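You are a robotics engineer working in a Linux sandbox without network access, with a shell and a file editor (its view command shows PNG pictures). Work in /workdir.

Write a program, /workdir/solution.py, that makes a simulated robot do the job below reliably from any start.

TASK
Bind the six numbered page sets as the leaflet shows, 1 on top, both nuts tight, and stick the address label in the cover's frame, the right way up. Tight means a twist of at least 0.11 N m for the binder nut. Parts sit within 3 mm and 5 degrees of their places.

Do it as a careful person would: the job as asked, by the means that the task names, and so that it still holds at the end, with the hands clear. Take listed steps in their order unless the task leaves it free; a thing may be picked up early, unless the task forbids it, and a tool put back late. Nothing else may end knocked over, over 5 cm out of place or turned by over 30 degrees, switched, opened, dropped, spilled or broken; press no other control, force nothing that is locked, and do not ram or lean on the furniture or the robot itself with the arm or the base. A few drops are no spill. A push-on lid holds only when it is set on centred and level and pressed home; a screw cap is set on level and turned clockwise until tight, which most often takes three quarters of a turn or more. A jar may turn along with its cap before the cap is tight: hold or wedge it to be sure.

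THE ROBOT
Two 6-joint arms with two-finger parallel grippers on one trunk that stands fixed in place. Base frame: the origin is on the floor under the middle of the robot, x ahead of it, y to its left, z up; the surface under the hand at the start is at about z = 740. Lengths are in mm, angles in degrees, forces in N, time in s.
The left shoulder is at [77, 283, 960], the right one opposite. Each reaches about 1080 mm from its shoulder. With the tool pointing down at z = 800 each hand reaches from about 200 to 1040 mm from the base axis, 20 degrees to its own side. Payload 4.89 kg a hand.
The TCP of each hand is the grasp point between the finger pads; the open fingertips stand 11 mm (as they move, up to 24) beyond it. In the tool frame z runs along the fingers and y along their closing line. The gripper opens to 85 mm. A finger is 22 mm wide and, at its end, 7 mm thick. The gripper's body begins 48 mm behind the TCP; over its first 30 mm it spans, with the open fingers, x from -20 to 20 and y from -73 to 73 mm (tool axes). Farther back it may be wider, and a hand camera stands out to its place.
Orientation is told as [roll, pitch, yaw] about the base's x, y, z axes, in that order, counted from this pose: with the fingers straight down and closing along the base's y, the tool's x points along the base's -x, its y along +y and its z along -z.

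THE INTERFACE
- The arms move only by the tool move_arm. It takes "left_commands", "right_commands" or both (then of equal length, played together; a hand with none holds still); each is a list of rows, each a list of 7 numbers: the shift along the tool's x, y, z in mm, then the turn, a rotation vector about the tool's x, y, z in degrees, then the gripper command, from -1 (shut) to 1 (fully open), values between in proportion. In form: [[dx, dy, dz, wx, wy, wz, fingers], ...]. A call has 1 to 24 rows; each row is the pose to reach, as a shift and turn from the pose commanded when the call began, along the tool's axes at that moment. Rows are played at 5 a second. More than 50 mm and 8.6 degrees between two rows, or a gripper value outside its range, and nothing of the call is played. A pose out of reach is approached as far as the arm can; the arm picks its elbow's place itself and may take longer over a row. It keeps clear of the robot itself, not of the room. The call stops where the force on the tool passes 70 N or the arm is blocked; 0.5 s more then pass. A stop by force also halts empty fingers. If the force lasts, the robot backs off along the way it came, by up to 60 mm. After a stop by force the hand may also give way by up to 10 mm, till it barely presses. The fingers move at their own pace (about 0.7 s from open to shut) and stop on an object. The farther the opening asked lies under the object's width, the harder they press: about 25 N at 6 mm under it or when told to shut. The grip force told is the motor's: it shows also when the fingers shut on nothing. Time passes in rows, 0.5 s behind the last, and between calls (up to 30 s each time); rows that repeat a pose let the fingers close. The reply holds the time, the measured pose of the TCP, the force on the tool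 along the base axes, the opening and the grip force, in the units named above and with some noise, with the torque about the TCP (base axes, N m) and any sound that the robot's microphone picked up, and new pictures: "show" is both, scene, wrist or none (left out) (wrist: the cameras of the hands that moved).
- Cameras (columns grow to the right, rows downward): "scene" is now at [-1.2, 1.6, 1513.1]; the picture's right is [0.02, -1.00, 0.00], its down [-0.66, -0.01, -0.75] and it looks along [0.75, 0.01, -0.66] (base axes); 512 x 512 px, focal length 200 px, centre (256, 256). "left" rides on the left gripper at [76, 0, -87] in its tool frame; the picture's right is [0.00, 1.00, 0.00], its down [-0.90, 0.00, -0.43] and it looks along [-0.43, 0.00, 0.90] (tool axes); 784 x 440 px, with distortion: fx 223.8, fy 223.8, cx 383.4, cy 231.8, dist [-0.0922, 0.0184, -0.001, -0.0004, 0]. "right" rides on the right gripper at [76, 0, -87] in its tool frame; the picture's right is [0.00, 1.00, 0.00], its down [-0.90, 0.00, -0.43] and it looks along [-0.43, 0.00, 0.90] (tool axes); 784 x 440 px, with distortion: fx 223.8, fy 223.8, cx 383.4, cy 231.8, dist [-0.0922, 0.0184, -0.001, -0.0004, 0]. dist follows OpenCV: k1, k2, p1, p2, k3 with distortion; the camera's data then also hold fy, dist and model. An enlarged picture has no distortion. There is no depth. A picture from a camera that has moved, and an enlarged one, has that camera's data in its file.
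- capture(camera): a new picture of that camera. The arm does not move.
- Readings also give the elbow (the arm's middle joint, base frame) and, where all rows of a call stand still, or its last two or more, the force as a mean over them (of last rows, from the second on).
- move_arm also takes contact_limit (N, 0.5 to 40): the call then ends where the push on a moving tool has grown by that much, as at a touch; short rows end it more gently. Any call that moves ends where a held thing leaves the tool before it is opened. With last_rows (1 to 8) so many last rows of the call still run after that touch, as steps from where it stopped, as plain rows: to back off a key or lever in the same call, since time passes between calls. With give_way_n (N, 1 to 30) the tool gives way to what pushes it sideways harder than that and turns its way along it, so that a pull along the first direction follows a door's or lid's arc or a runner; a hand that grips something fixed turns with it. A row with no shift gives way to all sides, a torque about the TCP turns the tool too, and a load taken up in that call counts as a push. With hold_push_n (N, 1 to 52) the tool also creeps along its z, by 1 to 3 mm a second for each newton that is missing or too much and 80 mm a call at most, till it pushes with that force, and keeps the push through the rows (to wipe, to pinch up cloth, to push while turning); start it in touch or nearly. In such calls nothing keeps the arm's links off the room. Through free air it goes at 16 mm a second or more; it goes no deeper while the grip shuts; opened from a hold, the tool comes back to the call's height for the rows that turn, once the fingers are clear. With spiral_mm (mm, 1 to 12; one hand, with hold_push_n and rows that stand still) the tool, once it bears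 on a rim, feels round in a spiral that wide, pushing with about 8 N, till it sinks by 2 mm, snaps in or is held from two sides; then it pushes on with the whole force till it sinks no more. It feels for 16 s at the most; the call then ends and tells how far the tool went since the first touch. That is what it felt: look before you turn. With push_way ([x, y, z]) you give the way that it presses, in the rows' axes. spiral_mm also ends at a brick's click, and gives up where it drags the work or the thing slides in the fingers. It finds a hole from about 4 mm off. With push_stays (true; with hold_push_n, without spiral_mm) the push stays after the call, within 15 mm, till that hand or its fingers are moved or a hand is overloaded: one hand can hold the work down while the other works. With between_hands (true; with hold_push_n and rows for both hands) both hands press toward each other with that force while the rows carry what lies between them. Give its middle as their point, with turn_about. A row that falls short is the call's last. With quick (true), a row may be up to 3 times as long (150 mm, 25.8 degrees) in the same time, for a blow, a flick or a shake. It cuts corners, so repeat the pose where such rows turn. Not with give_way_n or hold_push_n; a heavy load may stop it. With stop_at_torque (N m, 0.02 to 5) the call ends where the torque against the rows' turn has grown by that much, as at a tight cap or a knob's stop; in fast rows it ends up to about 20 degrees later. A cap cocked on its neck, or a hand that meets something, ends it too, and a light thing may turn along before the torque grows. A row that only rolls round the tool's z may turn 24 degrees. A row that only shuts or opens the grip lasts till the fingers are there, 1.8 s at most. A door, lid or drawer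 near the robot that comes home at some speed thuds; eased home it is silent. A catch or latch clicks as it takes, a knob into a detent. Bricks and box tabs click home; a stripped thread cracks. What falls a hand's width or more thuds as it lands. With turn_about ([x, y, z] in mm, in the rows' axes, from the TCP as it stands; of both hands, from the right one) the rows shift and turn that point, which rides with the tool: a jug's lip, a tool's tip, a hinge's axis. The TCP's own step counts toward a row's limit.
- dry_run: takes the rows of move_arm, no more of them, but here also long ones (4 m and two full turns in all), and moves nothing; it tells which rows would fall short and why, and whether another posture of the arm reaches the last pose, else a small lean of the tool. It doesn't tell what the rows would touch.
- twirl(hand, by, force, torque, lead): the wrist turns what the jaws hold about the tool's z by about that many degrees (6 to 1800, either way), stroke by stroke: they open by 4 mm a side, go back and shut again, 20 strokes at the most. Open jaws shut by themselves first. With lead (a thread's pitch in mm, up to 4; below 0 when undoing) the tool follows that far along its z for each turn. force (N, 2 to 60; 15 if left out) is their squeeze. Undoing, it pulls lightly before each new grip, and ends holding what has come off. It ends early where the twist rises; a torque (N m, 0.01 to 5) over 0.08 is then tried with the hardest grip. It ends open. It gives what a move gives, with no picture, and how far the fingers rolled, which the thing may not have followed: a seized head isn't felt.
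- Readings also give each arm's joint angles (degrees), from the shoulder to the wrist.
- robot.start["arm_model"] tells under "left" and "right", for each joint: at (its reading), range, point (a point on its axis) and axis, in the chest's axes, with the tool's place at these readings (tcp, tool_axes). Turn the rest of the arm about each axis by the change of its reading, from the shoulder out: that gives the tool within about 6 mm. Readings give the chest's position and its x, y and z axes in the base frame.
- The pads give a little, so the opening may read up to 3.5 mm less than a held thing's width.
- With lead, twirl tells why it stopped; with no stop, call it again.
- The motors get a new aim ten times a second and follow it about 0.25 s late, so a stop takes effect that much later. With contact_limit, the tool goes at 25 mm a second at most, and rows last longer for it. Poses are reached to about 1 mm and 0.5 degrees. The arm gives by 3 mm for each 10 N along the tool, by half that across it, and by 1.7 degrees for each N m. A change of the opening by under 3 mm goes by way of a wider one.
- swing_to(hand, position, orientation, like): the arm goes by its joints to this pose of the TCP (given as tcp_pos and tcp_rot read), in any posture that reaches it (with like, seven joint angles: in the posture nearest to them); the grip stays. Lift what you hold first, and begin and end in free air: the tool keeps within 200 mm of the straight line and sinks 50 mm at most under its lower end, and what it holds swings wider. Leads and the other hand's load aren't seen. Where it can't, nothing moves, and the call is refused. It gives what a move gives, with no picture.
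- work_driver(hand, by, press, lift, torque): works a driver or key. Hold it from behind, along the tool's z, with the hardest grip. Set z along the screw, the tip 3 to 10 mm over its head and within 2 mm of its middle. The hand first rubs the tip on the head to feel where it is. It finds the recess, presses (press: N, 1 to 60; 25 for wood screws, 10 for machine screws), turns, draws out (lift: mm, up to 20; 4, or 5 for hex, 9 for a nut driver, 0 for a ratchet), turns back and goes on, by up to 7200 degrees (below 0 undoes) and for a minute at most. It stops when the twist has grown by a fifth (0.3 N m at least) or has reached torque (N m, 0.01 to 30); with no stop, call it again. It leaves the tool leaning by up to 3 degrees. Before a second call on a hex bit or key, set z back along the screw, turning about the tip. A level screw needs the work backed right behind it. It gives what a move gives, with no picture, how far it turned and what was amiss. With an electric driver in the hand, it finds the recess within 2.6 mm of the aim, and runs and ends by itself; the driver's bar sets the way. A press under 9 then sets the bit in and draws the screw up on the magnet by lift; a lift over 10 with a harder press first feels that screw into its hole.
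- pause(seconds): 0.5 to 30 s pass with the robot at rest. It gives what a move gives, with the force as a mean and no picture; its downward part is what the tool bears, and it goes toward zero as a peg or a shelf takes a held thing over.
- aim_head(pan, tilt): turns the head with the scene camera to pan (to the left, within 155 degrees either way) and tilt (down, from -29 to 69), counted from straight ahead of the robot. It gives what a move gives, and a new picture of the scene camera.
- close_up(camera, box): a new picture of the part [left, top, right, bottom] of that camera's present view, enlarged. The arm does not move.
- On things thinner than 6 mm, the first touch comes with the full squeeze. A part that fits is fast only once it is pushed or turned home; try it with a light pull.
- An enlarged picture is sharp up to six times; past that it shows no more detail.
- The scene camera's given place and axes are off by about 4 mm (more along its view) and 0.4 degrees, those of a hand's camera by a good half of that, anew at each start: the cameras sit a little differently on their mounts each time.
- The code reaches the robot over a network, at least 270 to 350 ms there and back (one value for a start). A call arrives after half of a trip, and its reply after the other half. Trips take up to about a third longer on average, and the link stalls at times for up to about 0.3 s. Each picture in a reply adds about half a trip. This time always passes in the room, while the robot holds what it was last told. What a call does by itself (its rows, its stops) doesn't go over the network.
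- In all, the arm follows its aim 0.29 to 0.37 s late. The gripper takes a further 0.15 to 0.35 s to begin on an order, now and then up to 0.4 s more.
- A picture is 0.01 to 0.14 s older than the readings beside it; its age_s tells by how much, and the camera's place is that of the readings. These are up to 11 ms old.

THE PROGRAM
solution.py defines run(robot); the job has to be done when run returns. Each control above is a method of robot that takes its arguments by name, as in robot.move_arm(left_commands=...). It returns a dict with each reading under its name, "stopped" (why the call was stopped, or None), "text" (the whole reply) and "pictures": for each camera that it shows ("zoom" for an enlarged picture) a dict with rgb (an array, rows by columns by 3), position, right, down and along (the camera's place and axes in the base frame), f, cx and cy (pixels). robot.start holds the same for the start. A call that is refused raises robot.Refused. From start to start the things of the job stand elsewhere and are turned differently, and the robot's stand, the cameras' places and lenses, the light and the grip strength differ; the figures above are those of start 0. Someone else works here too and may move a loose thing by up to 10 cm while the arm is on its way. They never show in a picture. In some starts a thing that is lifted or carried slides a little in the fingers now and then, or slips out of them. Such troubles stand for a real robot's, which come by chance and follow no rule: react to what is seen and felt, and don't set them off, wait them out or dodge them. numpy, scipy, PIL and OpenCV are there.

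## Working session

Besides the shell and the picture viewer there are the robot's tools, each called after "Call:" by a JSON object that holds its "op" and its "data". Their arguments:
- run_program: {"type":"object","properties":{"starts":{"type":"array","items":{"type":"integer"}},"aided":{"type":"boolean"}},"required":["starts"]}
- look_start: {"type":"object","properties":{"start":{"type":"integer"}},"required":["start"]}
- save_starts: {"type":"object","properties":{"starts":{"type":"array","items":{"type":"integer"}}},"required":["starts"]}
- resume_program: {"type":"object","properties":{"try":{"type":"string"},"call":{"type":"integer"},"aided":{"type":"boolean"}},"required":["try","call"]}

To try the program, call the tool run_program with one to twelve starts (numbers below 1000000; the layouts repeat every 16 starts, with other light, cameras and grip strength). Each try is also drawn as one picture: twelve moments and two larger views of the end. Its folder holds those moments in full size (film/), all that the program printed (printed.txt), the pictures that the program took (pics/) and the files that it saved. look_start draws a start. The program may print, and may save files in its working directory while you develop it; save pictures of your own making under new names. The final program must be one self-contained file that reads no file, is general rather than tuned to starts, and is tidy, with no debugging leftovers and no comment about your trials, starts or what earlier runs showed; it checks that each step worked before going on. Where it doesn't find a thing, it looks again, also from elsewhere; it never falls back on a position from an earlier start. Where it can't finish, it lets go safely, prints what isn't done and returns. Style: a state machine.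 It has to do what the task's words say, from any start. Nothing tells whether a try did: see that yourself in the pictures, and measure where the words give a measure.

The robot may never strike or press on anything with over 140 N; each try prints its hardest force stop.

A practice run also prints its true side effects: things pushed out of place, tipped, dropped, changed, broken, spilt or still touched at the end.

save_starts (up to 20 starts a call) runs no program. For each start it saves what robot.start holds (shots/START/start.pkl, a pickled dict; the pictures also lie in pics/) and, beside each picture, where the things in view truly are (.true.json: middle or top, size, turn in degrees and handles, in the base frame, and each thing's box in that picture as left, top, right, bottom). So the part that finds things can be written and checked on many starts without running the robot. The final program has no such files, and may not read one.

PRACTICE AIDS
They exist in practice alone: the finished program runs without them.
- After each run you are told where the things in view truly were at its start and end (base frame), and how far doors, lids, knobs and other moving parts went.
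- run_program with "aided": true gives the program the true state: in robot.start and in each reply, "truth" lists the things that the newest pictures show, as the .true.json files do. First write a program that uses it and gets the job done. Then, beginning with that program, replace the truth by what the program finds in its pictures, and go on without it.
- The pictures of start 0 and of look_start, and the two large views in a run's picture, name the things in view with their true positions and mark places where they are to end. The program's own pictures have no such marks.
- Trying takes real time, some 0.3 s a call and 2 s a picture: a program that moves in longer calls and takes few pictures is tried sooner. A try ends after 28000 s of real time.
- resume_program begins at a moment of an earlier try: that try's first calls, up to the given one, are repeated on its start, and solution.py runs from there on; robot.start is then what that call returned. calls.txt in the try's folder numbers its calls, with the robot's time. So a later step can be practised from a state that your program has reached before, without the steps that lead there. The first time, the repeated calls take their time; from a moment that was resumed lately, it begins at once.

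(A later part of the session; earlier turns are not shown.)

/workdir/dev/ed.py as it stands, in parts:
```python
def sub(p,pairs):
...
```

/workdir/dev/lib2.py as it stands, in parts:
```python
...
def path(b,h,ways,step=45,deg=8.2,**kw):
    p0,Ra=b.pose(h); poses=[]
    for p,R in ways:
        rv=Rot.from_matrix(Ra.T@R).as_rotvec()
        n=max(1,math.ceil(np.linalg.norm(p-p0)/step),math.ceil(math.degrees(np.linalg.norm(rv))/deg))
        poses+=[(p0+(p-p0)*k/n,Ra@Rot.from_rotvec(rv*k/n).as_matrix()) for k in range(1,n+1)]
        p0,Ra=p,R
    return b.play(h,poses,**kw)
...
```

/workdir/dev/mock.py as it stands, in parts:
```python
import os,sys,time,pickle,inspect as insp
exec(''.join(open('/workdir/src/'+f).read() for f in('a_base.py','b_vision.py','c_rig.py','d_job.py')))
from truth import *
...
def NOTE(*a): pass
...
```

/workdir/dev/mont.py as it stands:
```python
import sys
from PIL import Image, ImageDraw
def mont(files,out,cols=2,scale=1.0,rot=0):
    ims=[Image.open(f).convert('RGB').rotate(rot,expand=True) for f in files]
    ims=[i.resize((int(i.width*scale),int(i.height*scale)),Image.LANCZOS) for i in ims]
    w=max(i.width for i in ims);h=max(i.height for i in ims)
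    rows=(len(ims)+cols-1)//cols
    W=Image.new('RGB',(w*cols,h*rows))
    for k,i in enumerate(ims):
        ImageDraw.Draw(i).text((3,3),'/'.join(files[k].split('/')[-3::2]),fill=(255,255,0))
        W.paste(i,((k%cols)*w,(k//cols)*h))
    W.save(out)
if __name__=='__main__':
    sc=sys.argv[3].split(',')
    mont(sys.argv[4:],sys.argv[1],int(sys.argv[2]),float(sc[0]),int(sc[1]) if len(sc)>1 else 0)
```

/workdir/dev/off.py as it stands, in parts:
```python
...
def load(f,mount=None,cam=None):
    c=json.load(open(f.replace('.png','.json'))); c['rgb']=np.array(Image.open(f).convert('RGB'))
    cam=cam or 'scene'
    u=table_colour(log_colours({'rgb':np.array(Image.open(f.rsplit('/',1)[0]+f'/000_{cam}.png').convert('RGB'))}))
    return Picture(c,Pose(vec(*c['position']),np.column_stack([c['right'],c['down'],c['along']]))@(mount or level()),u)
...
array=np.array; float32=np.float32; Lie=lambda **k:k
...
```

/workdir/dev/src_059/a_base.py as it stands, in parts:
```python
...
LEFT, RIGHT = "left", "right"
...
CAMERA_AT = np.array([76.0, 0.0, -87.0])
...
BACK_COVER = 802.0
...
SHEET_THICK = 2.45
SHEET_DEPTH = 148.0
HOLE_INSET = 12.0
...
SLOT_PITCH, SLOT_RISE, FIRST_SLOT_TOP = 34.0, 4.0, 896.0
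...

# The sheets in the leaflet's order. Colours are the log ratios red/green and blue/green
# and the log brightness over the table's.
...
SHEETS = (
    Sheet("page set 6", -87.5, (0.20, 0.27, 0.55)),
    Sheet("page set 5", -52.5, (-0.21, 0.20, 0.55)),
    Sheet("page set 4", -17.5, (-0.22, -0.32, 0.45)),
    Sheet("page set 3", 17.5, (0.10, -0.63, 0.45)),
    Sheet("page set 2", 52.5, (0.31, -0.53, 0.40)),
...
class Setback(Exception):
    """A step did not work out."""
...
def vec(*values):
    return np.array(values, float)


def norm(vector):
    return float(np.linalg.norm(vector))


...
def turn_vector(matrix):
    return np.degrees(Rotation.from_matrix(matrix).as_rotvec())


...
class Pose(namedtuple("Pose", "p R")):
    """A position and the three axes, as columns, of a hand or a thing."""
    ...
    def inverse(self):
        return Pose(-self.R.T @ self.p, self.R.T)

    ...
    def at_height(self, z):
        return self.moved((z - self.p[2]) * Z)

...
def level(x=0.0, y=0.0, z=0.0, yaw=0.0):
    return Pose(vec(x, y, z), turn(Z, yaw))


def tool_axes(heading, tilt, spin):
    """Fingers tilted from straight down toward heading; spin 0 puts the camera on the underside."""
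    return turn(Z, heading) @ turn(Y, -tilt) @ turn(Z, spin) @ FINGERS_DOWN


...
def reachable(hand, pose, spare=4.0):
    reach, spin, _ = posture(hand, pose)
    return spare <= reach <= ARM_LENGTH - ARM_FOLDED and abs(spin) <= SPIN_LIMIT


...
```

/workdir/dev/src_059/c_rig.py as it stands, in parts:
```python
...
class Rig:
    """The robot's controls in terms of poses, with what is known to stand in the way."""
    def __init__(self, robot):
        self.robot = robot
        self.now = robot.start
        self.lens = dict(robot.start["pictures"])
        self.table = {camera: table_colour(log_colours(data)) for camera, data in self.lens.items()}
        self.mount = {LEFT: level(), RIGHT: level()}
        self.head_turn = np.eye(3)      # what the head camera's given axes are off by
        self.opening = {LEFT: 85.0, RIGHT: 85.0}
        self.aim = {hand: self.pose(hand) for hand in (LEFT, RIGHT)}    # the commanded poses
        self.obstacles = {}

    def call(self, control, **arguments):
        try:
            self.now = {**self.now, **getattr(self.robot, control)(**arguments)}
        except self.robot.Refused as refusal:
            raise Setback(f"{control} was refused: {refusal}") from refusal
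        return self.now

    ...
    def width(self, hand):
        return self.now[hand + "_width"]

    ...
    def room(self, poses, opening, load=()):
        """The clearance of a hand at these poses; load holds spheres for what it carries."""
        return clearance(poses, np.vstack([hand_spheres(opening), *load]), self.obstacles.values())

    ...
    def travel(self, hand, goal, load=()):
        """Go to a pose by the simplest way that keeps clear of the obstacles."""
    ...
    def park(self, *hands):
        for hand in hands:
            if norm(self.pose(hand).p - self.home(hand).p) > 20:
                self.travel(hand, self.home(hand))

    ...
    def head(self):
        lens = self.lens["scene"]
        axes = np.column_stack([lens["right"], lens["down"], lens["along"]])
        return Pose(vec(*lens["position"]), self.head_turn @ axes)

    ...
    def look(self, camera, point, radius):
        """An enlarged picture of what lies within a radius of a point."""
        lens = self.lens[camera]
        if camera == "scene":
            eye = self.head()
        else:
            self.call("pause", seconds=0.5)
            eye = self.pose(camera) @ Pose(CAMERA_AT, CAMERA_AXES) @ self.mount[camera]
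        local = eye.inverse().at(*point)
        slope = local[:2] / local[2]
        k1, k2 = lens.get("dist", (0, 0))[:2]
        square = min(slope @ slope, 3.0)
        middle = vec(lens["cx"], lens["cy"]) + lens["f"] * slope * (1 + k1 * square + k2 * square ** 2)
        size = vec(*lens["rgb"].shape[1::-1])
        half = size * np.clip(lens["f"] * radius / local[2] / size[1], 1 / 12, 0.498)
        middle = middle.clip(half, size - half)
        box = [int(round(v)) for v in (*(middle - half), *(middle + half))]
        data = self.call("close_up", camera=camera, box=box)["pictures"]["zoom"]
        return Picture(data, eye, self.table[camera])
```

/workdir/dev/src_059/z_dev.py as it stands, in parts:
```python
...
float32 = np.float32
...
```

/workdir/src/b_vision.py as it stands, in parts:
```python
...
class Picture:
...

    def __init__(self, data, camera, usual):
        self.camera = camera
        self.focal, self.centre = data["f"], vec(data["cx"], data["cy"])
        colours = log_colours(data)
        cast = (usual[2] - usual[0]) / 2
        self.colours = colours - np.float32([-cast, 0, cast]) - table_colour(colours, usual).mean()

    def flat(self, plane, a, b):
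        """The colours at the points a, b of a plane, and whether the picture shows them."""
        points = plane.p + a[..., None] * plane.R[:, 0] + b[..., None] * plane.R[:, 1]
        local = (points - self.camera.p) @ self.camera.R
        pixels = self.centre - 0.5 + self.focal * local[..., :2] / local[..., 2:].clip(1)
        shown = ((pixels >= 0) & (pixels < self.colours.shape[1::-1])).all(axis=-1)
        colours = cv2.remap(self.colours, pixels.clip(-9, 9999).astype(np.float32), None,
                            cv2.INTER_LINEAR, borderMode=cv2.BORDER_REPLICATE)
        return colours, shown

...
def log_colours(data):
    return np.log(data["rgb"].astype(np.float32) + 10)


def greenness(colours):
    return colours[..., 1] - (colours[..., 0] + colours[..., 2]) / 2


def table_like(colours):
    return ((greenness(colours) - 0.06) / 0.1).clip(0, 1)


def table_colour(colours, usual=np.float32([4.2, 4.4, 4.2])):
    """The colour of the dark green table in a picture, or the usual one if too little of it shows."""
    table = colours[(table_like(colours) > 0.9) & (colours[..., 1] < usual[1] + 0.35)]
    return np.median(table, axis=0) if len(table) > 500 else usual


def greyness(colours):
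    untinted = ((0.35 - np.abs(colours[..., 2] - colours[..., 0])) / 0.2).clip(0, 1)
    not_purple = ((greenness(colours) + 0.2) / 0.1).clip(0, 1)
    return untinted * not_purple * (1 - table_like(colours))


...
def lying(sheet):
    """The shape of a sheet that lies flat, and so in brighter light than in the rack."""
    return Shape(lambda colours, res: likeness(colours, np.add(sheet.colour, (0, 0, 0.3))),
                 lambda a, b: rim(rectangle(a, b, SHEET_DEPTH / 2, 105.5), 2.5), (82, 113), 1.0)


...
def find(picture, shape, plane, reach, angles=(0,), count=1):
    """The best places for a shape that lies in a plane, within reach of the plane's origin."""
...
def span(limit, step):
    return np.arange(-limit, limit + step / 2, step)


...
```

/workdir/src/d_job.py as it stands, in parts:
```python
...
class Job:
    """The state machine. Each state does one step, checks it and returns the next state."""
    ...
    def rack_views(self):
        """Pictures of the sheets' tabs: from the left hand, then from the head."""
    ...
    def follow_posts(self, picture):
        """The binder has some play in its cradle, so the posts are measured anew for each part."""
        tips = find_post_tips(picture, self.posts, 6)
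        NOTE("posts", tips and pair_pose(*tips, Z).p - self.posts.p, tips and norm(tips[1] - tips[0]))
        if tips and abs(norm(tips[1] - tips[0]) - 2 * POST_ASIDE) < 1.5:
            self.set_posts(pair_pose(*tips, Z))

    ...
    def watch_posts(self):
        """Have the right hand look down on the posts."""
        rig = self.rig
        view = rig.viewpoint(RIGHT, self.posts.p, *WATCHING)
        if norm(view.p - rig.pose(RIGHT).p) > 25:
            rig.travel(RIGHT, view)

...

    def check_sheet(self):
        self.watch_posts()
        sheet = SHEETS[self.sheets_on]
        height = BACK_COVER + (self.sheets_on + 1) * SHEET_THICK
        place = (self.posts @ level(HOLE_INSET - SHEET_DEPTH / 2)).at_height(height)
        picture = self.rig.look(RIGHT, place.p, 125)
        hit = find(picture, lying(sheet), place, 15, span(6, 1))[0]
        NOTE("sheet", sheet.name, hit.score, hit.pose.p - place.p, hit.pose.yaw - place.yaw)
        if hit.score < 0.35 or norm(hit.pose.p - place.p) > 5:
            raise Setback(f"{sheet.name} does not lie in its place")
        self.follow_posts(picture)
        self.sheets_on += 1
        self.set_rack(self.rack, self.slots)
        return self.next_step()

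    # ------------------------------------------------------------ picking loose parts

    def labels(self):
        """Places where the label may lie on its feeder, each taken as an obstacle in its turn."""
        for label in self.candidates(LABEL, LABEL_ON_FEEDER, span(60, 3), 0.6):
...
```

View /tmp/m.png

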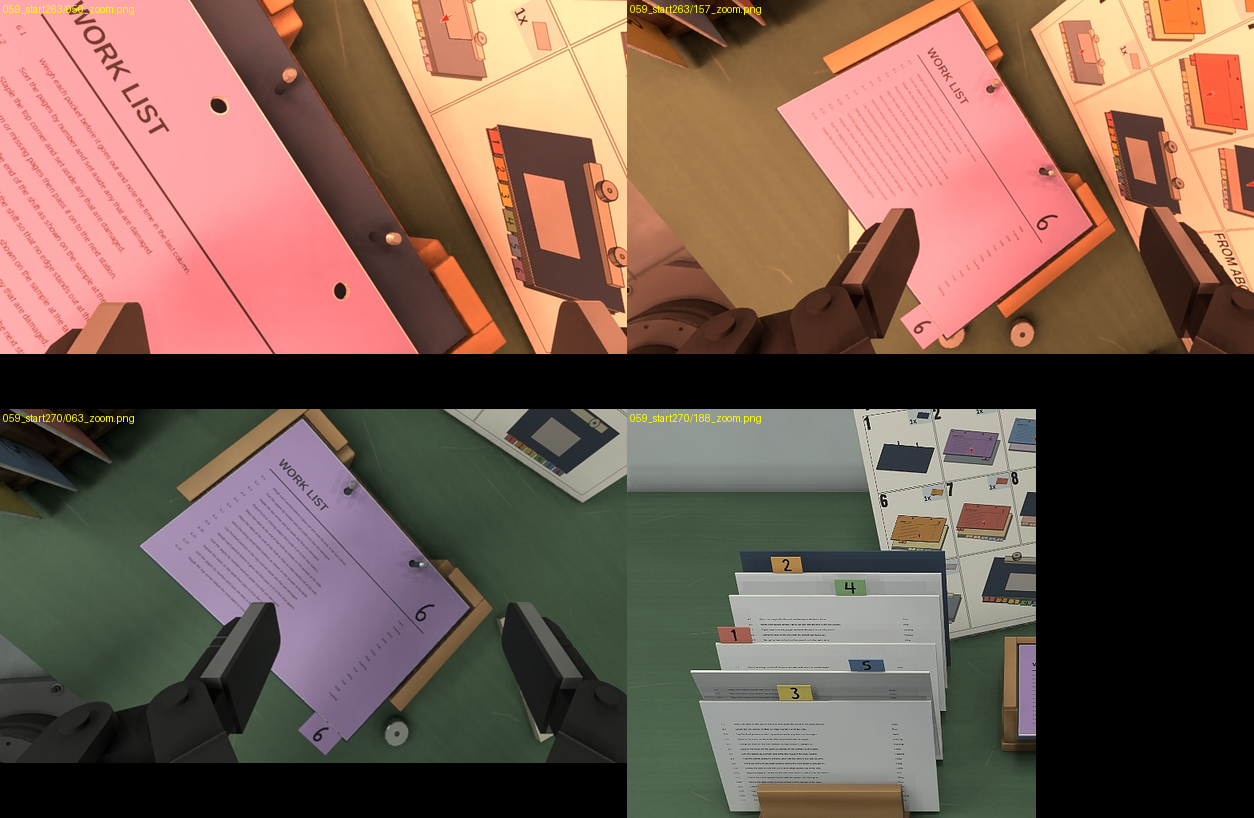

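View /workdir/runs/059_start270/film.png

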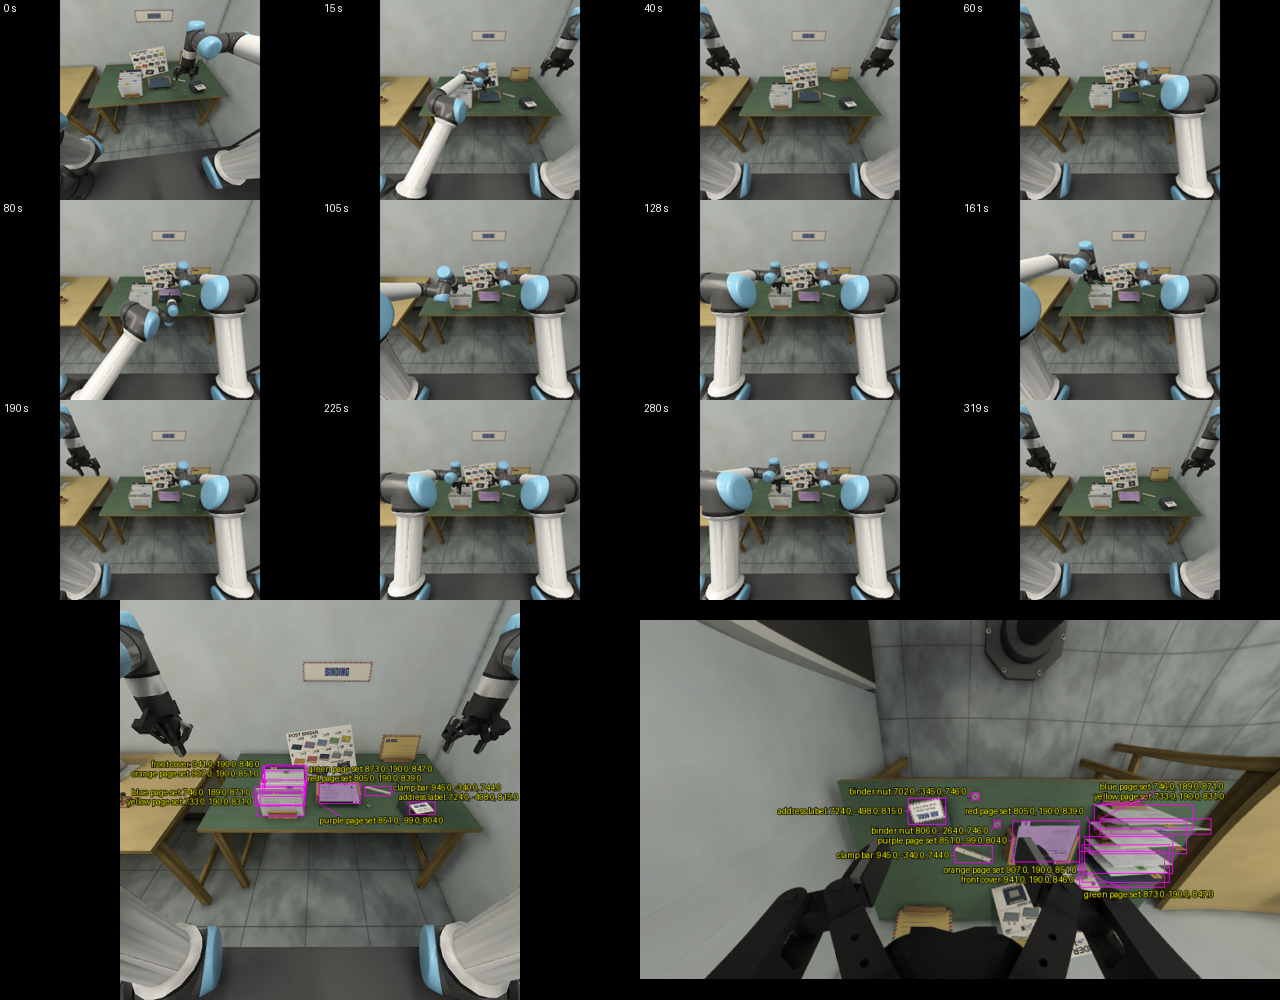

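```bash
cd /workdir; ls shots | wc -l; ls shots | sort -n | xargs | cut -c1-400; cat > dev/casts.py <<'E'
import sys; sys.path.insert(0,'/workdir/dev')
from off import *
import os,re
rows=[];seen=set()
for d in sorted(glob.glob('/workdir/shots/*'))+sorted(glob.glob('/workdir/runs/*')):
    s=int(re.findall(r'\d+',d)[-1])
    if s in seen or not os.path.exists(d+'/pics/000_right.png'): continue
    seen.add(s)
    for cam in('scene','left','right'):
        rgb=np.array(Image.open(f'{d}/pics/000_{cam}.png').convert('RGB'))[::2,::2]
        c=log_colours({'rgb':rgb}); t=table_colour(c)
        n=((table_like(c)>0.9)&(c[...,1]<4.75)).sum()*4
        rows.append((s,cam,round(float(t[2]-t[0]),2),round(float(t.mean()),2),round(float(greenness(t)),2),int(n),round(float((rgb.max(-1)>250).mean()),3)))
print(len(seen),'starts')
for k,name in((2,'cast'),(3,'bright'),(4,'green'),(5,'count'),(6,'sat')):
    r=sorted(rows,key=lambda r:r[k]); print(name,'median',r[len(r)//2][k]); print('  ',[(q[0],q[1][0],q[k]) for q in r[:8]]); print('  ',[(q[0],q[1][0],q[k]) for q in r[-8:]])
E
timeout 300 python3 dev/casts.py
```

```text
16
0 1 2 3 4 5 6 7 8 9 10 11 12 13 14 15
58 starts
cast median 0.01
   [(257, 'l', -0.2), (14, 's', -0.12), (234, 's', -0.12), (273, 'r', -0.12), (13, 's', -0.1), (5, 's', -0.1), (215, 's', -0.1), (215, 'r', -0.1)]
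   [(11, 'l', 0.14), (15, 'r', 0.14), (235, 'l', 0.14), (264, 'l', 0.14), (258, 's', 0.17), (262, 'l', 0.18), (262, 's', 0.19), (0, 'r', 0.22)]
bright median 4.37
   [(7, 'r', 4.11), (212, 'l', 4.11), (215, 's', 4.13), (13, 's', 4.15), (262, 'r', 4.15), (214, 's', 4.16), (232, 'r', 4.16), (256, 'r', 4.17)]
   [(271, 's', 4.51), (242, 'l', 4.52), (261, 'l', 4.52), (264, 'l', 4.52), (271, 'l', 4.54), (2, 'r', 4.55), (255, 'l', 4.55), (268, 'l', 4.57)]
green median 0.21
   [(267, 'l', 0.17), (6, 's', 0.18), (255, 'l', 0.18), (265, 's', 0.18), (272, 'r', 0.18), (0, 's', 0.19), (1, 's', 0.19), (1, 'l', 0.19)]
   [(261, 's', 0.22), (266, 's', 0.22), (266, 'r', 0.22), (3, 's', 0.23), (5, 'r', 0.23), (234, 'l', 0.23), (256, 'r', 0.24), (266, 'l', 0.24)]
count median 45580
   [(263, 'r', 220), (225, 's', 10004), (267, 's', 10972), (265, 's', 11776), (266, 's', 11932), (4, 's', 12600), (218, 's', 12656), (14, 's', 12764)]
   [(259, 'l', 69312), (10, 'l', 69652), (233, 'l', 71000), (260, 'r', 71752), (0, 'r', 77036), (250, 'r', 78824), (213, 'l', 83840), (13, 'l', 91168)]
sat median 0.0
   [(0, 's', 0.0), (0, 'l', 0.0), (0, 'r', 0.0), (1, 'l', 0.0), (1, 'r', 0.0), (10, 's', 0.0), (10, 'l', 0.0), (10, 'r', 0.0)]
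   [(267, 's', 0.02), (234, 's', 0.022), (230, 's', 0.024), (218, 's', 0.026), (257, 's', 0.026), (252, 's', 0.028), (268, 's', 0.032), (263, 'r', 0.116)]
```

Call:
{"op": "save_starts", "data": {"starts": [1000,1001,1002,1003,1004,1005,1006,1007,1008,1009,1010,1011,1012,1013,1014,1015,1016,1017,1018,1019]}}

```text
shots/1000: start.pkl, pics/000_scene.true.json, pics/000_right.true.json, pics/000_left.true.json
shots/1001: start.pkl, pics/000_scene.true.json, pics/000_right.true.json, pics/000_left.true.json
shots/1002: start.pkl, pics/000_scene.true.json, pics/000_right.true.json, pics/000_left.true.json
shots/1003: start.pkl, pics/000_scene.true.json, pics/000_right.true.json, pics/000_left.true.json
shots/1004: start.pkl, pics/000_scene.true.json, pics/000_right.true.json, pics/000_left.true.json
shots/1005: start.pkl, pics/000_scene.true.json, pics/000_right.true.json, pics/000_left.true.json
shots/1006: start.pkl, pics/000_scene.true.json, pics/000_right.true.json, pics/000_left.true.json
shots/1007: start.pkl, pics/000_scene.true.json, pics/000_right.true.json, pics/000_left.true.json
shots/1008: start.pkl, pics/000_scene.true.json, pics/000_right.true.json, pics/000_left.true.json
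shots/1009: start.pkl, pics/000_scene.true.json, pics/000_right.true.json, pics/000_left.true.json
shots/1010: start.pkl, pics/000_scene.true.json, pics/000_right.true.json, pics/000_left.true.json
shots/1011: start.pkl, pics/000_scene.true.json, pics/000_right.true.json, pics/000_left.true.json
shots/1012: start.pkl, pics/000_scene.true.json, pics/000_right.true.json, pics/000_left.true.json
shots/1013: start.pkl, pics/000_scene.true.json, pics/000_right.true.json, pics/000_left.true.json
shots/1014: start.pkl, pics/000_scene.true.json, pics/000_right.true.json, pics/000_left.true.json
shots/1015: start.pkl, pics/000_scene.true.json, pics/000_right.true.json, pics/000_left.true.json
shots/1016: start.pkl, pics/000_scene.true.json, pics/000_right.true.json, pics/000_left.true.json
shots/1017: start.pkl, pics/000_scene.true.json, pics/000_right.true.json, pics/000_left.true.json
shots/1018: start.pkl, pics/000_scene.true.json, pics/000_right.true.json, pics/000_left.true.json
shots/1019: start.pkl, pics/000_scene.true.json, pics/000_right.true.json, pics/000_left.true.json
```

Call:
{"op": "save_starts", "data": {"starts": [1020,1021,1022,1023,1024,1025,1026,1027,1028,1029,1030,1031,1032,1033,1034,1035,1036,1037,1038,1039]}}

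```text
shots/1020: start.pkl, pics/000_scene.true.json, pics/000_right.true.json, pics/000_left.true.json
shots/1021: start.pkl, pics/000_scene.true.json, pics/000_right.true.json, pics/000_left.true.json
shots/1022: start.pkl, pics/000_scene.true.json, pics/000_right.true.json, pics/000_left.true.json
shots/1023: start.pkl, pics/000_scene.true.json, pics/000_right.true.json, pics/000_left.true.json
shots/1024: start.pkl, pics/000_scene.true.json, pics/000_right.true.json, pics/000_left.true.json
shots/1025: start.pkl, pics/000_scene.true.json, pics/000_right.true.json, pics/000_left.true.json
shots/1026: start.pkl, pics/000_scene.true.json, pics/000_right.true.json, pics/000_left.true.json
shots/1027: start.pkl, pics/000_scene.true.json, pics/000_right.true.json, pics/000_left.true.json
shots/1028: start.pkl, pics/000_scene.true.json, pics/000_right.true.json, pics/000_left.true.json
shots/1029: start.pkl, pics/000_scene.true.json, pics/000_right.true.json, pics/000_left.true.json
shots/1030: start.pkl, pics/000_scene.true.json, pics/000_right.true.json, pics/000_left.true.json
shots/1031: start.pkl, pics/000_scene.true.json, pics/000_right.true.json, pics/000_left.true.json
shots/1032: start.pkl, pics/000_scene.true.json, pics/000_right.true.json, pics/000_left.true.json
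shots/1033: start.pkl, pics/000_scene.true.json, pics/000_right.true.json, pics/000_left.true.json
shots/1034: start.pkl, pics/000_scene.true.json, pics/000_right.true.json, pics/000_left.true.json
shots/1035: start.pkl, pics/000_scene.true.json, pics/000_right.true.json, pics/000_left.true.json
shots/1036: start.pkl, pics/000_scene.true.json, pics/000_right.true.json, pics/000_left.true.json
shots/1037: start.pkl, pics/000_scene.true.json, pics/000_right.true.json, pics/000_left.true.json
shots/1038: start.pkl, pics/000_scene.true.json, pics/000_right.true.json, pics/000_left.true.json
shots/1039: start.pkl, pics/000_scene.true.json, pics/000_right.true.json, pics/000_left.true.json
```

Call:
{"op": "save_starts", "data": {"starts": [1040,1041,1042,1043,1044,1045,1046,1047,1048,1049,1050,1051,1052,1053,1054,1055,1056,1057,1058,1059]}}

```text
shots/1040: start.pkl, pics/000_scene.true.json, pics/000_right.true.json, pics/000_left.true.json
shots/1041: start.pkl, pics/000_scene.true.json, pics/000_right.true.json, pics/000_left.true.json
shots/1042: start.pkl, pics/000_scene.true.json, pics/000_right.true.json, pics/000_left.true.json
shots/1043: start.pkl, pics/000_scene.true.json, pics/000_right.true.json, pics/000_left.true.json
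shots/1044: start.pkl, pics/000_scene.true.json, pics/000_right.true.json, pics/000_left.true.json
shots/1045: start.pkl, pics/000_scene.true.json, pics/000_right.true.json, pics/000_left.true.json
shots/1046: start.pkl, pics/000_scene.true.json, pics/000_right.true.json, pics/000_left.true.json
shots/1047: start.pkl, pics/000_scene.true.json, pics/000_right.true.json, pics/000_left.true.json
shots/1048: start.pkl, pics/000_scene.true.json, pics/000_right.true.json, pics/000_left.true.json
shots/1049: start.pkl, pics/000_scene.true.json, pics/000_right.true.json, pics/000_left.true.json
shots/1050: start.pkl, pics/000_scene.true.json, pics/000_right.true.json, pics/000_left.true.json
shots/1051: start.pkl, pics/000_scene.true.json, pics/000_right.true.json, pics/000_left.true.json
shots/1052: start.pkl, pics/000_scene.true.json, pics/000_right.true.json, pics/000_left.true.json
shots/1053: start.pkl, pics/000_scene.true.json, pics/000_right.true.json, pics/000_left.true.json
shots/1054: start.pkl, pics/000_scene.true.json, pics/000_right.true.json, pics/000_left.true.json
shots/1055: start.pkl, pics/000_scene.true.json, pics/000_right.true.json, pics/000_left.true.json
shots/1056: start.pkl, pics/000_scene.true.json, pics/000_right.true.json, pics/000_left.true.json
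shots/1057: start.pkl, pics/000_scene.true.json, pics/000_right.true.json, pics/000_left.true.json
shots/1058: start.pkl, pics/000_scene.true.json, pics/000_right.true.json, pics/000_left.true.json
shots/1059: start.pkl, pics/000_scene.true.json, pics/000_right.true.json, pics/000_left.true.json
```

Call:
{"op": "save_starts", "data": {"starts": [1060,1061,1062,1063,1064,1065,1066,1067,1068,1069,1070,1071,1072,1073,1074,1075,1076,1077,1078,1079]}}

```text
shots/1060: start.pkl, pics/000_scene.true.json, pics/000_right.true.json, pics/000_left.true.json
shots/1061: start.pkl, pics/000_scene.true.json, pics/000_right.true.json, pics/000_left.true.json
shots/1062: start.pkl, pics/000_scene.true.json, pics/000_right.true.json, pics/000_left.true.json
shots/1063: start.pkl, pics/000_scene.true.json, pics/000_right.true.json, pics/000_left.true.json
shots/1064: start.pkl, pics/000_scene.true.json, pics/000_right.true.json, pics/000_left.true.json
shots/1065: start.pkl, pics/000_scene.true.json, pics/000_right.true.json, pics/000_left.true.json
shots/1066: start.pkl, pics/000_scene.true.json, pics/000_right.true.json, pics/000_left.true.json
shots/1067: start.pkl, pics/000_scene.true.json, pics/000_right.true.json, pics/000_left.true.json
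shots/1068: start.pkl, pics/000_scene.true.json, pics/000_right.true.json, pics/000_left.true.json
shots/1069: start.pkl, pics/000_scene.true.json, pics/000_right.true.json, pics/000_left.true.json
shots/1070: start.pkl, pics/000_scene.true.json, pics/000_right.true.json, pics/000_left.true.json
shots/1071: start.pkl, pics/000_scene.true.json, pics/000_right.true.json, pics/000_left.true.json
shots/1072: start.pkl, pics/000_scene.true.json, pics/000_right.true.json, pics/000_left.true.json
shots/1073: start.pkl, pics/000_scene.true.json, pics/000_right.true.json, pics/000_left.true.json
shots/1074: start.pkl, pics/000_scene.true.json, pics/000_right.true.json, pics/000_left.true.json
shots/1075: start.pkl, pics/000_scene.true.json, pics/000_right.true.json, pics/000_left.true.json
shots/1076: start.pkl, pics/000_scene.true.json, pics/000_right.true.json, pics/000_left.true.json
shots/1077: start.pkl, pics/000_scene.true.json, pics/000_right.true.json, pics/000_left.true.json
shots/1078: start.pkl, pics/000_scene.true.json, pics/000_right.true.json, pics/000_left.true.json
shots/1079: start.pkl, pics/000_scene.true.json, pics/000_right.true.json, pics/000_left.true.json
```

Call:
{"op": "save_starts", "data": {"starts": [1080,1081,1082,1083,1084,1085,1086,1087,1088,1089,1090,1091,1092,1093,1094,1095,1096,1097,1098,1099]}}

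```text
shots/1080: start.pkl, pics/000_scene.true.json, pics/000_right.true.json, pics/000_left.true.json
shots/1081: start.pkl, pics/000_scene.true.json, pics/000_right.true.json, pics/000_left.true.json
shots/1082: start.pkl, pics/000_scene.true.json, pics/000_right.true.json, pics/000_left.true.json
shots/1083: start.pkl, pics/000_scene.true.json, pics/000_right.true.json, pics/000_left.true.json
shots/1084: start.pkl, pics/000_scene.true.json, pics/000_right.true.json, pics/000_left.true.json
shots/1085: start.pkl, pics/000_scene.true.json, pics/000_right.true.json, pics/000_left.true.json
shots/1086: start.pkl, pics/000_scene.true.json, pics/000_right.true.json, pics/000_left.true.json
shots/1087: start.pkl, pics/000_scene.true.json, pics/000_right.true.json, pics/000_left.true.json
shots/1088: start.pkl, pics/000_scene.true.json, pics/000_right.true.json, pics/000_left.true.json
shots/1089: start.pkl, pics/000_scene.true.json, pics/000_right.true.json, pics/000_left.true.json
shots/1090: start.pkl, pics/000_scene.true.json, pics/000_right.true.json, pics/000_left.true.json
shots/1091: start.pkl, pics/000_scene.true.json, pics/000_right.true.json, pics/000_left.true.json
shots/1092: start.pkl, pics/000_scene.true.json, pics/000_right.true.json, pics/000_left.true.json
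shots/1093: start.pkl, pics/000_scene.true.json, pics/000_right.true.json, pics/000_left.true.json
shots/1094: start.pkl, pics/000_scene.true.json, pics/000_right.true.json, pics/000_left.true.json
shots/1095: start.pkl, pics/000_scene.true.json, pics/000_right.true.json, pics/000_left.true.json
shots/1096: start.pkl, pics/000_scene.true.json, pics/000_right.true.json, pics/000_left.true.json
shots/1097: start.pkl, pics/000_scene.true.json, pics/000_right.true.json, pics/000_left.true.json
shots/1098: start.pkl, pics/000_scene.true.json, pics/000_right.true.json, pics/000_left.true.json
shots/1099: start.pkl, pics/000_scene.true.json, pics/000_right.true.json, pics/000_left.true.json
```

```bash
cd /workdir; timeout 300 python3 dev/casts.py; cd dev; python3 mont.py /tmp/m.png 3 0.55 ../runs/059_start263/pics/000_{scene,left,right}.png
```

```text
158 starts
cast median 0.01
   [(1029, 'l', -0.22), (1034, 's', -0.22), (257, 'l', -0.2), (1001, 'r', -0.13), (1043, 'l', -0.12), (14, 's', -0.12), (234, 's', -0.12), (273, 'r', -0.12)]
   [(1032, 's', 0.17), (1035, 'l', 0.17), (258, 's', 0.17), (262, 'l', 0.18), (1003, 'r', 0.19), (1064, 's', 0.19), (262, 's', 0.19), (0, 'r', 0.22)]
bright median 4.37
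   [(1079, 'r', 4.02), (1093, 'r', 4.05), (1068, 's', 4.06), (7, 'r', 4.11), (212, 'l', 4.11), (1000, 'r', 4.12), (215, 's', 4.13), (1005, 'r', 4.15)]
   [(1074, 's', 4.55), (1081, 'l', 4.55), (1083, 'l', 4.55), (1092, 's', 4.55), (2, 'r', 4.55), (255, 'l', 4.55), (1092, 'l', 4.57), (268, 'l', 4.57)]
green median 0.2
   [(1092, 's', 0.17), (267, 'l', 0.17), (1014, 's', 0.18), (1018, 'r', 0.18), (1021, 'l', 0.18), (1022, 'l', 0.18), (1036, 'l', 0.18), (1037, 'l', 0.18)]
   [(1034, 'r', 0.23), (1093, 'l', 0.23), (1093, 'r', 0.23), (3, 's', 0.23), (5, 'r', 0.23), (234, 'l', 0.23), (256, 'r', 0.24), (266, 'l', 0.24)]
count median 44260
   [(263, 'r', 220), (1074, 's', 4788), (1092, 's', 7088), (1086, 's', 8084), (1081, 's', 8952), (1062, 's', 9284), (225, 's', 10004), (1027, 's', 10284)]
   [(0, 'r', 77036), (1072, 'l', 77764), (1093, 'l', 78720), (250, 'r', 78824), (1093, 'r', 83416), (213, 'l', 83840), (1023, 'r', 85604), (13, 'l', 91168)]
sat median 0.0
   [(0, 's', 0.0), (0, 'l', 0.0), (0, 'r', 0.0), (1, 'l', 0.0), (1, 'r', 0.0), (10, 's', 0.0), (10, 'l', 0.0), (10, 'r', 0.0)]
   [(1096, 's', 0.034), (1034, 's', 0.037), (1064, 's', 0.05), (1002, 'l', 0.056), (1092, 's', 0.065), (1081, 's', 0.072), (263, 'r', 0.116), (1074, 's', 0.148)]
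```

View /tmp/m.png

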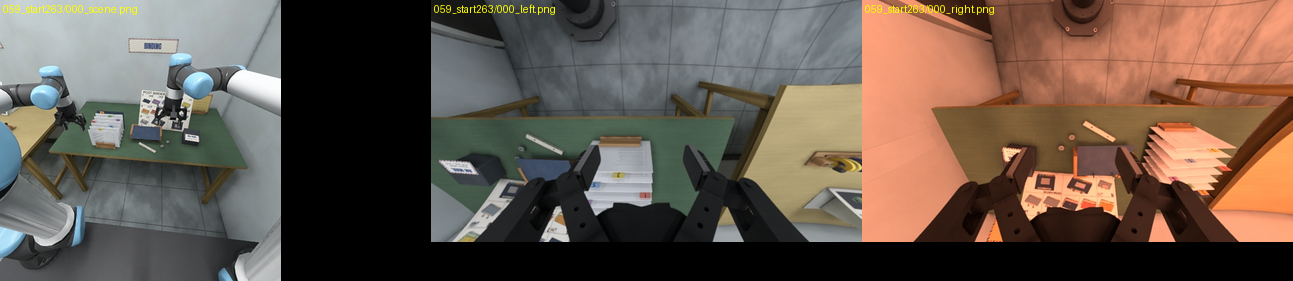

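```bash
cd /workdir; cat > /tmp/a.py <<'E'
import sys; sys.path.insert(0,'/workdir/dev')
from off import *
import os,re
rows=[];seen=set()
for d in sorted(glob.glob('/workdir/shots/*'))+sorted(glob.glob('/workdir/runs/*')):
    s=int(re.findall(r'\d+',d)[-1])
    if s in seen or not os.path.exists(d+'/pics/000_right.png'): continue
    seen.add(s)
    for k,cam in enumerate(('scene','left','right')):
        rgb=np.array(Image.open(f'{d}/pics/000_{cam}.png').convert('RGB'))[::3,::3]
        c=log_colours({'rgb':rgb}); 
        f=c.reshape(-1,3); f=f[(rgb.reshape(-1,3).max(1)<250)&(rgb.reshape(-1,3).min(1)>45)]
        g=np.median(f-f[:,1:2],axis=0)
        for _ in range(3):
            t_=f-f[:,1:2]; g=np.median(t_[np.linalg.norm(t_-g,axis=1)<0.1],axis=0)
        cc=c-g; tb=cc[(table_like(cc)>0.9)&(cc[...,1]<4.75)]; t=np.median(tb,axis=0)
        rows.append((s,k,g[2]-g[0],greenness(g),t[2]-t[0],greenness(t),len(tb)*9,t.mean()))
R=np.array(rows)
np.set_printoptions(precision=3)
for k in range(3):
    r=R[(R[:,1]==k)&(R[:,0]!=263)]; print(k); print(np.percentile(r[:,2:],[0,5,50,95,100],axis=0))
print(R[R[:,0]==263])
E
timeout 300 python3 /tmp/a.py
```

```text
0
[[   -0.062    -0.013    -0.047     0.176  3915.        4.063]
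 [   -0.036    -0.001    -0.038     0.18   8940.6       4.225]
 [    0.056     0.022    -0.027     0.188 14454.        4.376]
 [    0.161     0.04     -0.014     0.195 20889.        4.515]
 [    0.227     0.054    -0.006     0.202 22347.        4.576]]
1
[[   -0.171    -0.006    -0.061     0.17  11637.        4.143]
 [   -0.023     0.002    -0.045     0.177 22770.        4.248]
 [    0.063     0.022    -0.029     0.185 47763.        4.422]
 [    0.177     0.044    -0.014     0.192 66830.4       4.544]
 [    0.235     0.065    -0.007     0.199 80271.        4.583]]
2
[[   -0.071    -0.01     -0.049     0.176 21339.        4.054]
 [   -0.031     0.003    -0.04      0.178 32373.        4.209]
 [    0.057     0.025    -0.026     0.186 47313.        4.378]
 [    0.174     0.046    -0.012     0.194 66877.2       4.517]
 [    0.241     0.062    -0.004     0.198 79245.        4.571]]
[[  263.        0.        0.053     0.019    -0.028     0.194 17388.        4.466]
 [  263.        1.        0.09      0.014    -0.042     0.183 43947.        4.493]
 [  263.        2.       -0.679    -0.089    -0.046     0.179 43281.        4.476]]
```

```bash
cd /workdir/dev; python3 - <<'E'
from ed import sub
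sub('a_base.py',[('''# The sheets in the leaflet's order.''','''TABLE_TINT = np.float32([-0.069, 0.138, -0.069])    # the dark green table's log colour, less its mean

# The sheets in the leaflet's order.''')])
sub('b_vision.py',[
(('    def __init__(self, data, camera, usual):','    def flat(self'),'''    def __init__(self, data, camera, bias):
        self.camera = camera
        self.focal, self.centre = data["f"], vec(data["cx"], data["cy"])
        colours = log_colours(data) - bias
        colours = np.where(data["rgb"] > 250, colours.max(axis=-1, keepdims=True), colours)     # where overexposed
        self.colours = colours - table_colour(colours).mean()

'''),
(('def table_colour(colours','def greyness('),'''def table_colour(colours):
    """The table's colour in a balanced picture, or the usual one if too little of it shows."""
    table = colours[(table_like(colours) > 0.9) & (colours[..., 1] < TABLE_TINT[1] + 0.35)]
    return np.median(table, axis=0) if len(table) > 500 else TABLE_TINT


def colour_bias(data):
    """What a camera adds to the log colours, from a picture of the table in the mostly grey room."""
    colours = log_colours(data)
    well_lit = colours[((data["rgb"] > 45) & (data["rgb"] < 250)).all(axis=-1)]
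    rough = np.median(well_lit - well_lit.mean(axis=1, keepdims=True), axis=0) + np.float32(4.35)
    return rough + table_colour(colours - rough) - TABLE_TINT


'''),
])
sub('c_rig.py',[('self.table = {camera: table_colour(log_colours(data)) for','self.bias = {camera: colour_bias(data) for'),('self.table[camera]','self.bias[camera]')])
sub('d_job.py',[(('    def check_sheet(self):','        self.sheets_on += 1'),'''    def check_sheet(self):
        """See that the sheet lies on the stack: with the right hand, else with the head."""
        rig, sheet = self.rig, SHEETS[self.sheets_on]
        height = BACK_COVER + (self.sheets_on + 1) * SHEET_THICK
        place = (self.posts @ level(HOLE_INSET - SHEET_DEPTH / 2)).at_height(height)

        def in_place(picture):
            hit = find(picture, lying(sheet), place, 15, span(6, 1))[0]
            NOTE("sheet", sheet.name, hit.score, hit.pose.p - place.p, hit.pose.yaw - place.yaw)
            return hit.score > 0.35 and norm(hit.pose.p - place.p) < 5

        self.watch_posts()
        close = rig.look(RIGHT, place.p, 125)
        if not in_place(close):
            rig.park(LEFT, RIGHT)
            if not in_place(rig.look("scene", place.p, 150)):
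                raise Setback(f"{sheet.name} does not lie in its place")
        self.follow_posts(close)
''')])
s=open('off.py').read()
s=s.replace("u=table_colour(log_colours({'rgb':np.array(Image.open(f.rsplit('/',1)[0]+f'/000_{cam}.png').convert('RGB'))}))","u=colour_bias({'rgb':np.array(Image.open(f.rsplit('/',1)[0]+f'/000_{cam}.png').convert('RGB'))})")
open('off.py','w').write(s)
E
cat > exp_drop.py <<'E'

import os
RNG = np.random.default_rng(int.from_bytes(os.urandom(4), 'big'))
ATTEMPTS = 30
COUNT = Counter()
_play = Rig.play
def play(self, hand, poses, **options):
    if JOB.grasp and JOB.grasp.hand == LEFT and len(poses) > 15 and self.width(LEFT) < 5:
        lay = int(round(JOB.posts.p[1] / 50) + 4 + (JOB.posts.p[0] > 895) * 3)
        if JOB.sheets_on >= TARGET and COUNT[JOB.sheets_on] < 3:
            COUNT[JOB.sheets_on] += 1
            r = int(RNG.choice([2, 3, 3, 4]))
            steps = [self.aim[hand].inverse() @ pose for pose in poses[:8]]
            rows = [[float(v) for v in (*step.p, *turn_vector(step.R), -1 if k < r else -0.8)] for k, step in enumerate(steps)]
            self.call("move_arm", left_commands=rows); self.aim[hand] = self.pose(hand); self.opening[hand] = 8.5
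            self.call('pause', seconds=2.0)
            name = ['purple page set', 'blue page set', 'green page set', 'yellow page set', 'orange page set', 'red page set', 'front cover'][JOB.sheets_on]
            self.call('capture', camera='scene')
            t = [t for t in self.robot.capture(camera='scene')['truth'] + self.robot.capture(camera='left')['truth'] if t['name'] == name]
            t = t and t[0]
            slot = (JOB.rack @ level(JOB.slots[JOB.sheets_on] * SLOT_PITCH)).p
            msg = ('DROP', JOB.sheets_on, 'row', r, t and (np.round(np.array(t['centre']) - slot * (1, 1, 0)), t['yaw'], t['tilt'], t['foot_top_z']))
            NOTE(*msg)
            JOB.grasp = None
            if STOP and (not t or abs(t['centre'][0] - slot[0]) > 9):
                print(*msg)
                for _ in JOB.rack_views(): pass
                foot = vec(slot[0], slot[1], 830)
                for dx in (0, 40):
                    for tilt in range(10, 60, 3):
                        axes = tool_axes(0, tilt, -150)
                        pose = Pose(foot + vec(dx, 0, 290) - axes @ CAMERA_AT, axes)
                        if reachable(LEFT, pose, 15): break
                    self.opening[LEFT] = 85; self.travel(LEFT, pose); self.look(LEFT, foot - 50 * X, 220)
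                raise SystemExit
            raise Setback('dropped')
    return _play(self, hand, poses, **options)
Rig.play = play
_run = Job.run
def jrun(self):
    global JOB
    JOB = self
    try: _run(self)
    except SystemExit: pass
Job.run = jrun
STOP = True
TARGET = int(RNG.integers(0, 7))
E
cd ..; ./mk.sh; cat dev/exp_drop.py >> solution.py; cd dev; grep -n "table\b\|table_colour" mock.py; timeout 200 python3 mock.py 0 | cut -c1-100
```

```text
The binder is bound and labelled.
0 [-35. -61.   0.] t 904 calls 331 looks 86 cpu 7 {('thread_sheet', 'wrist1'): 15, ('pick_sheet', 'r
```

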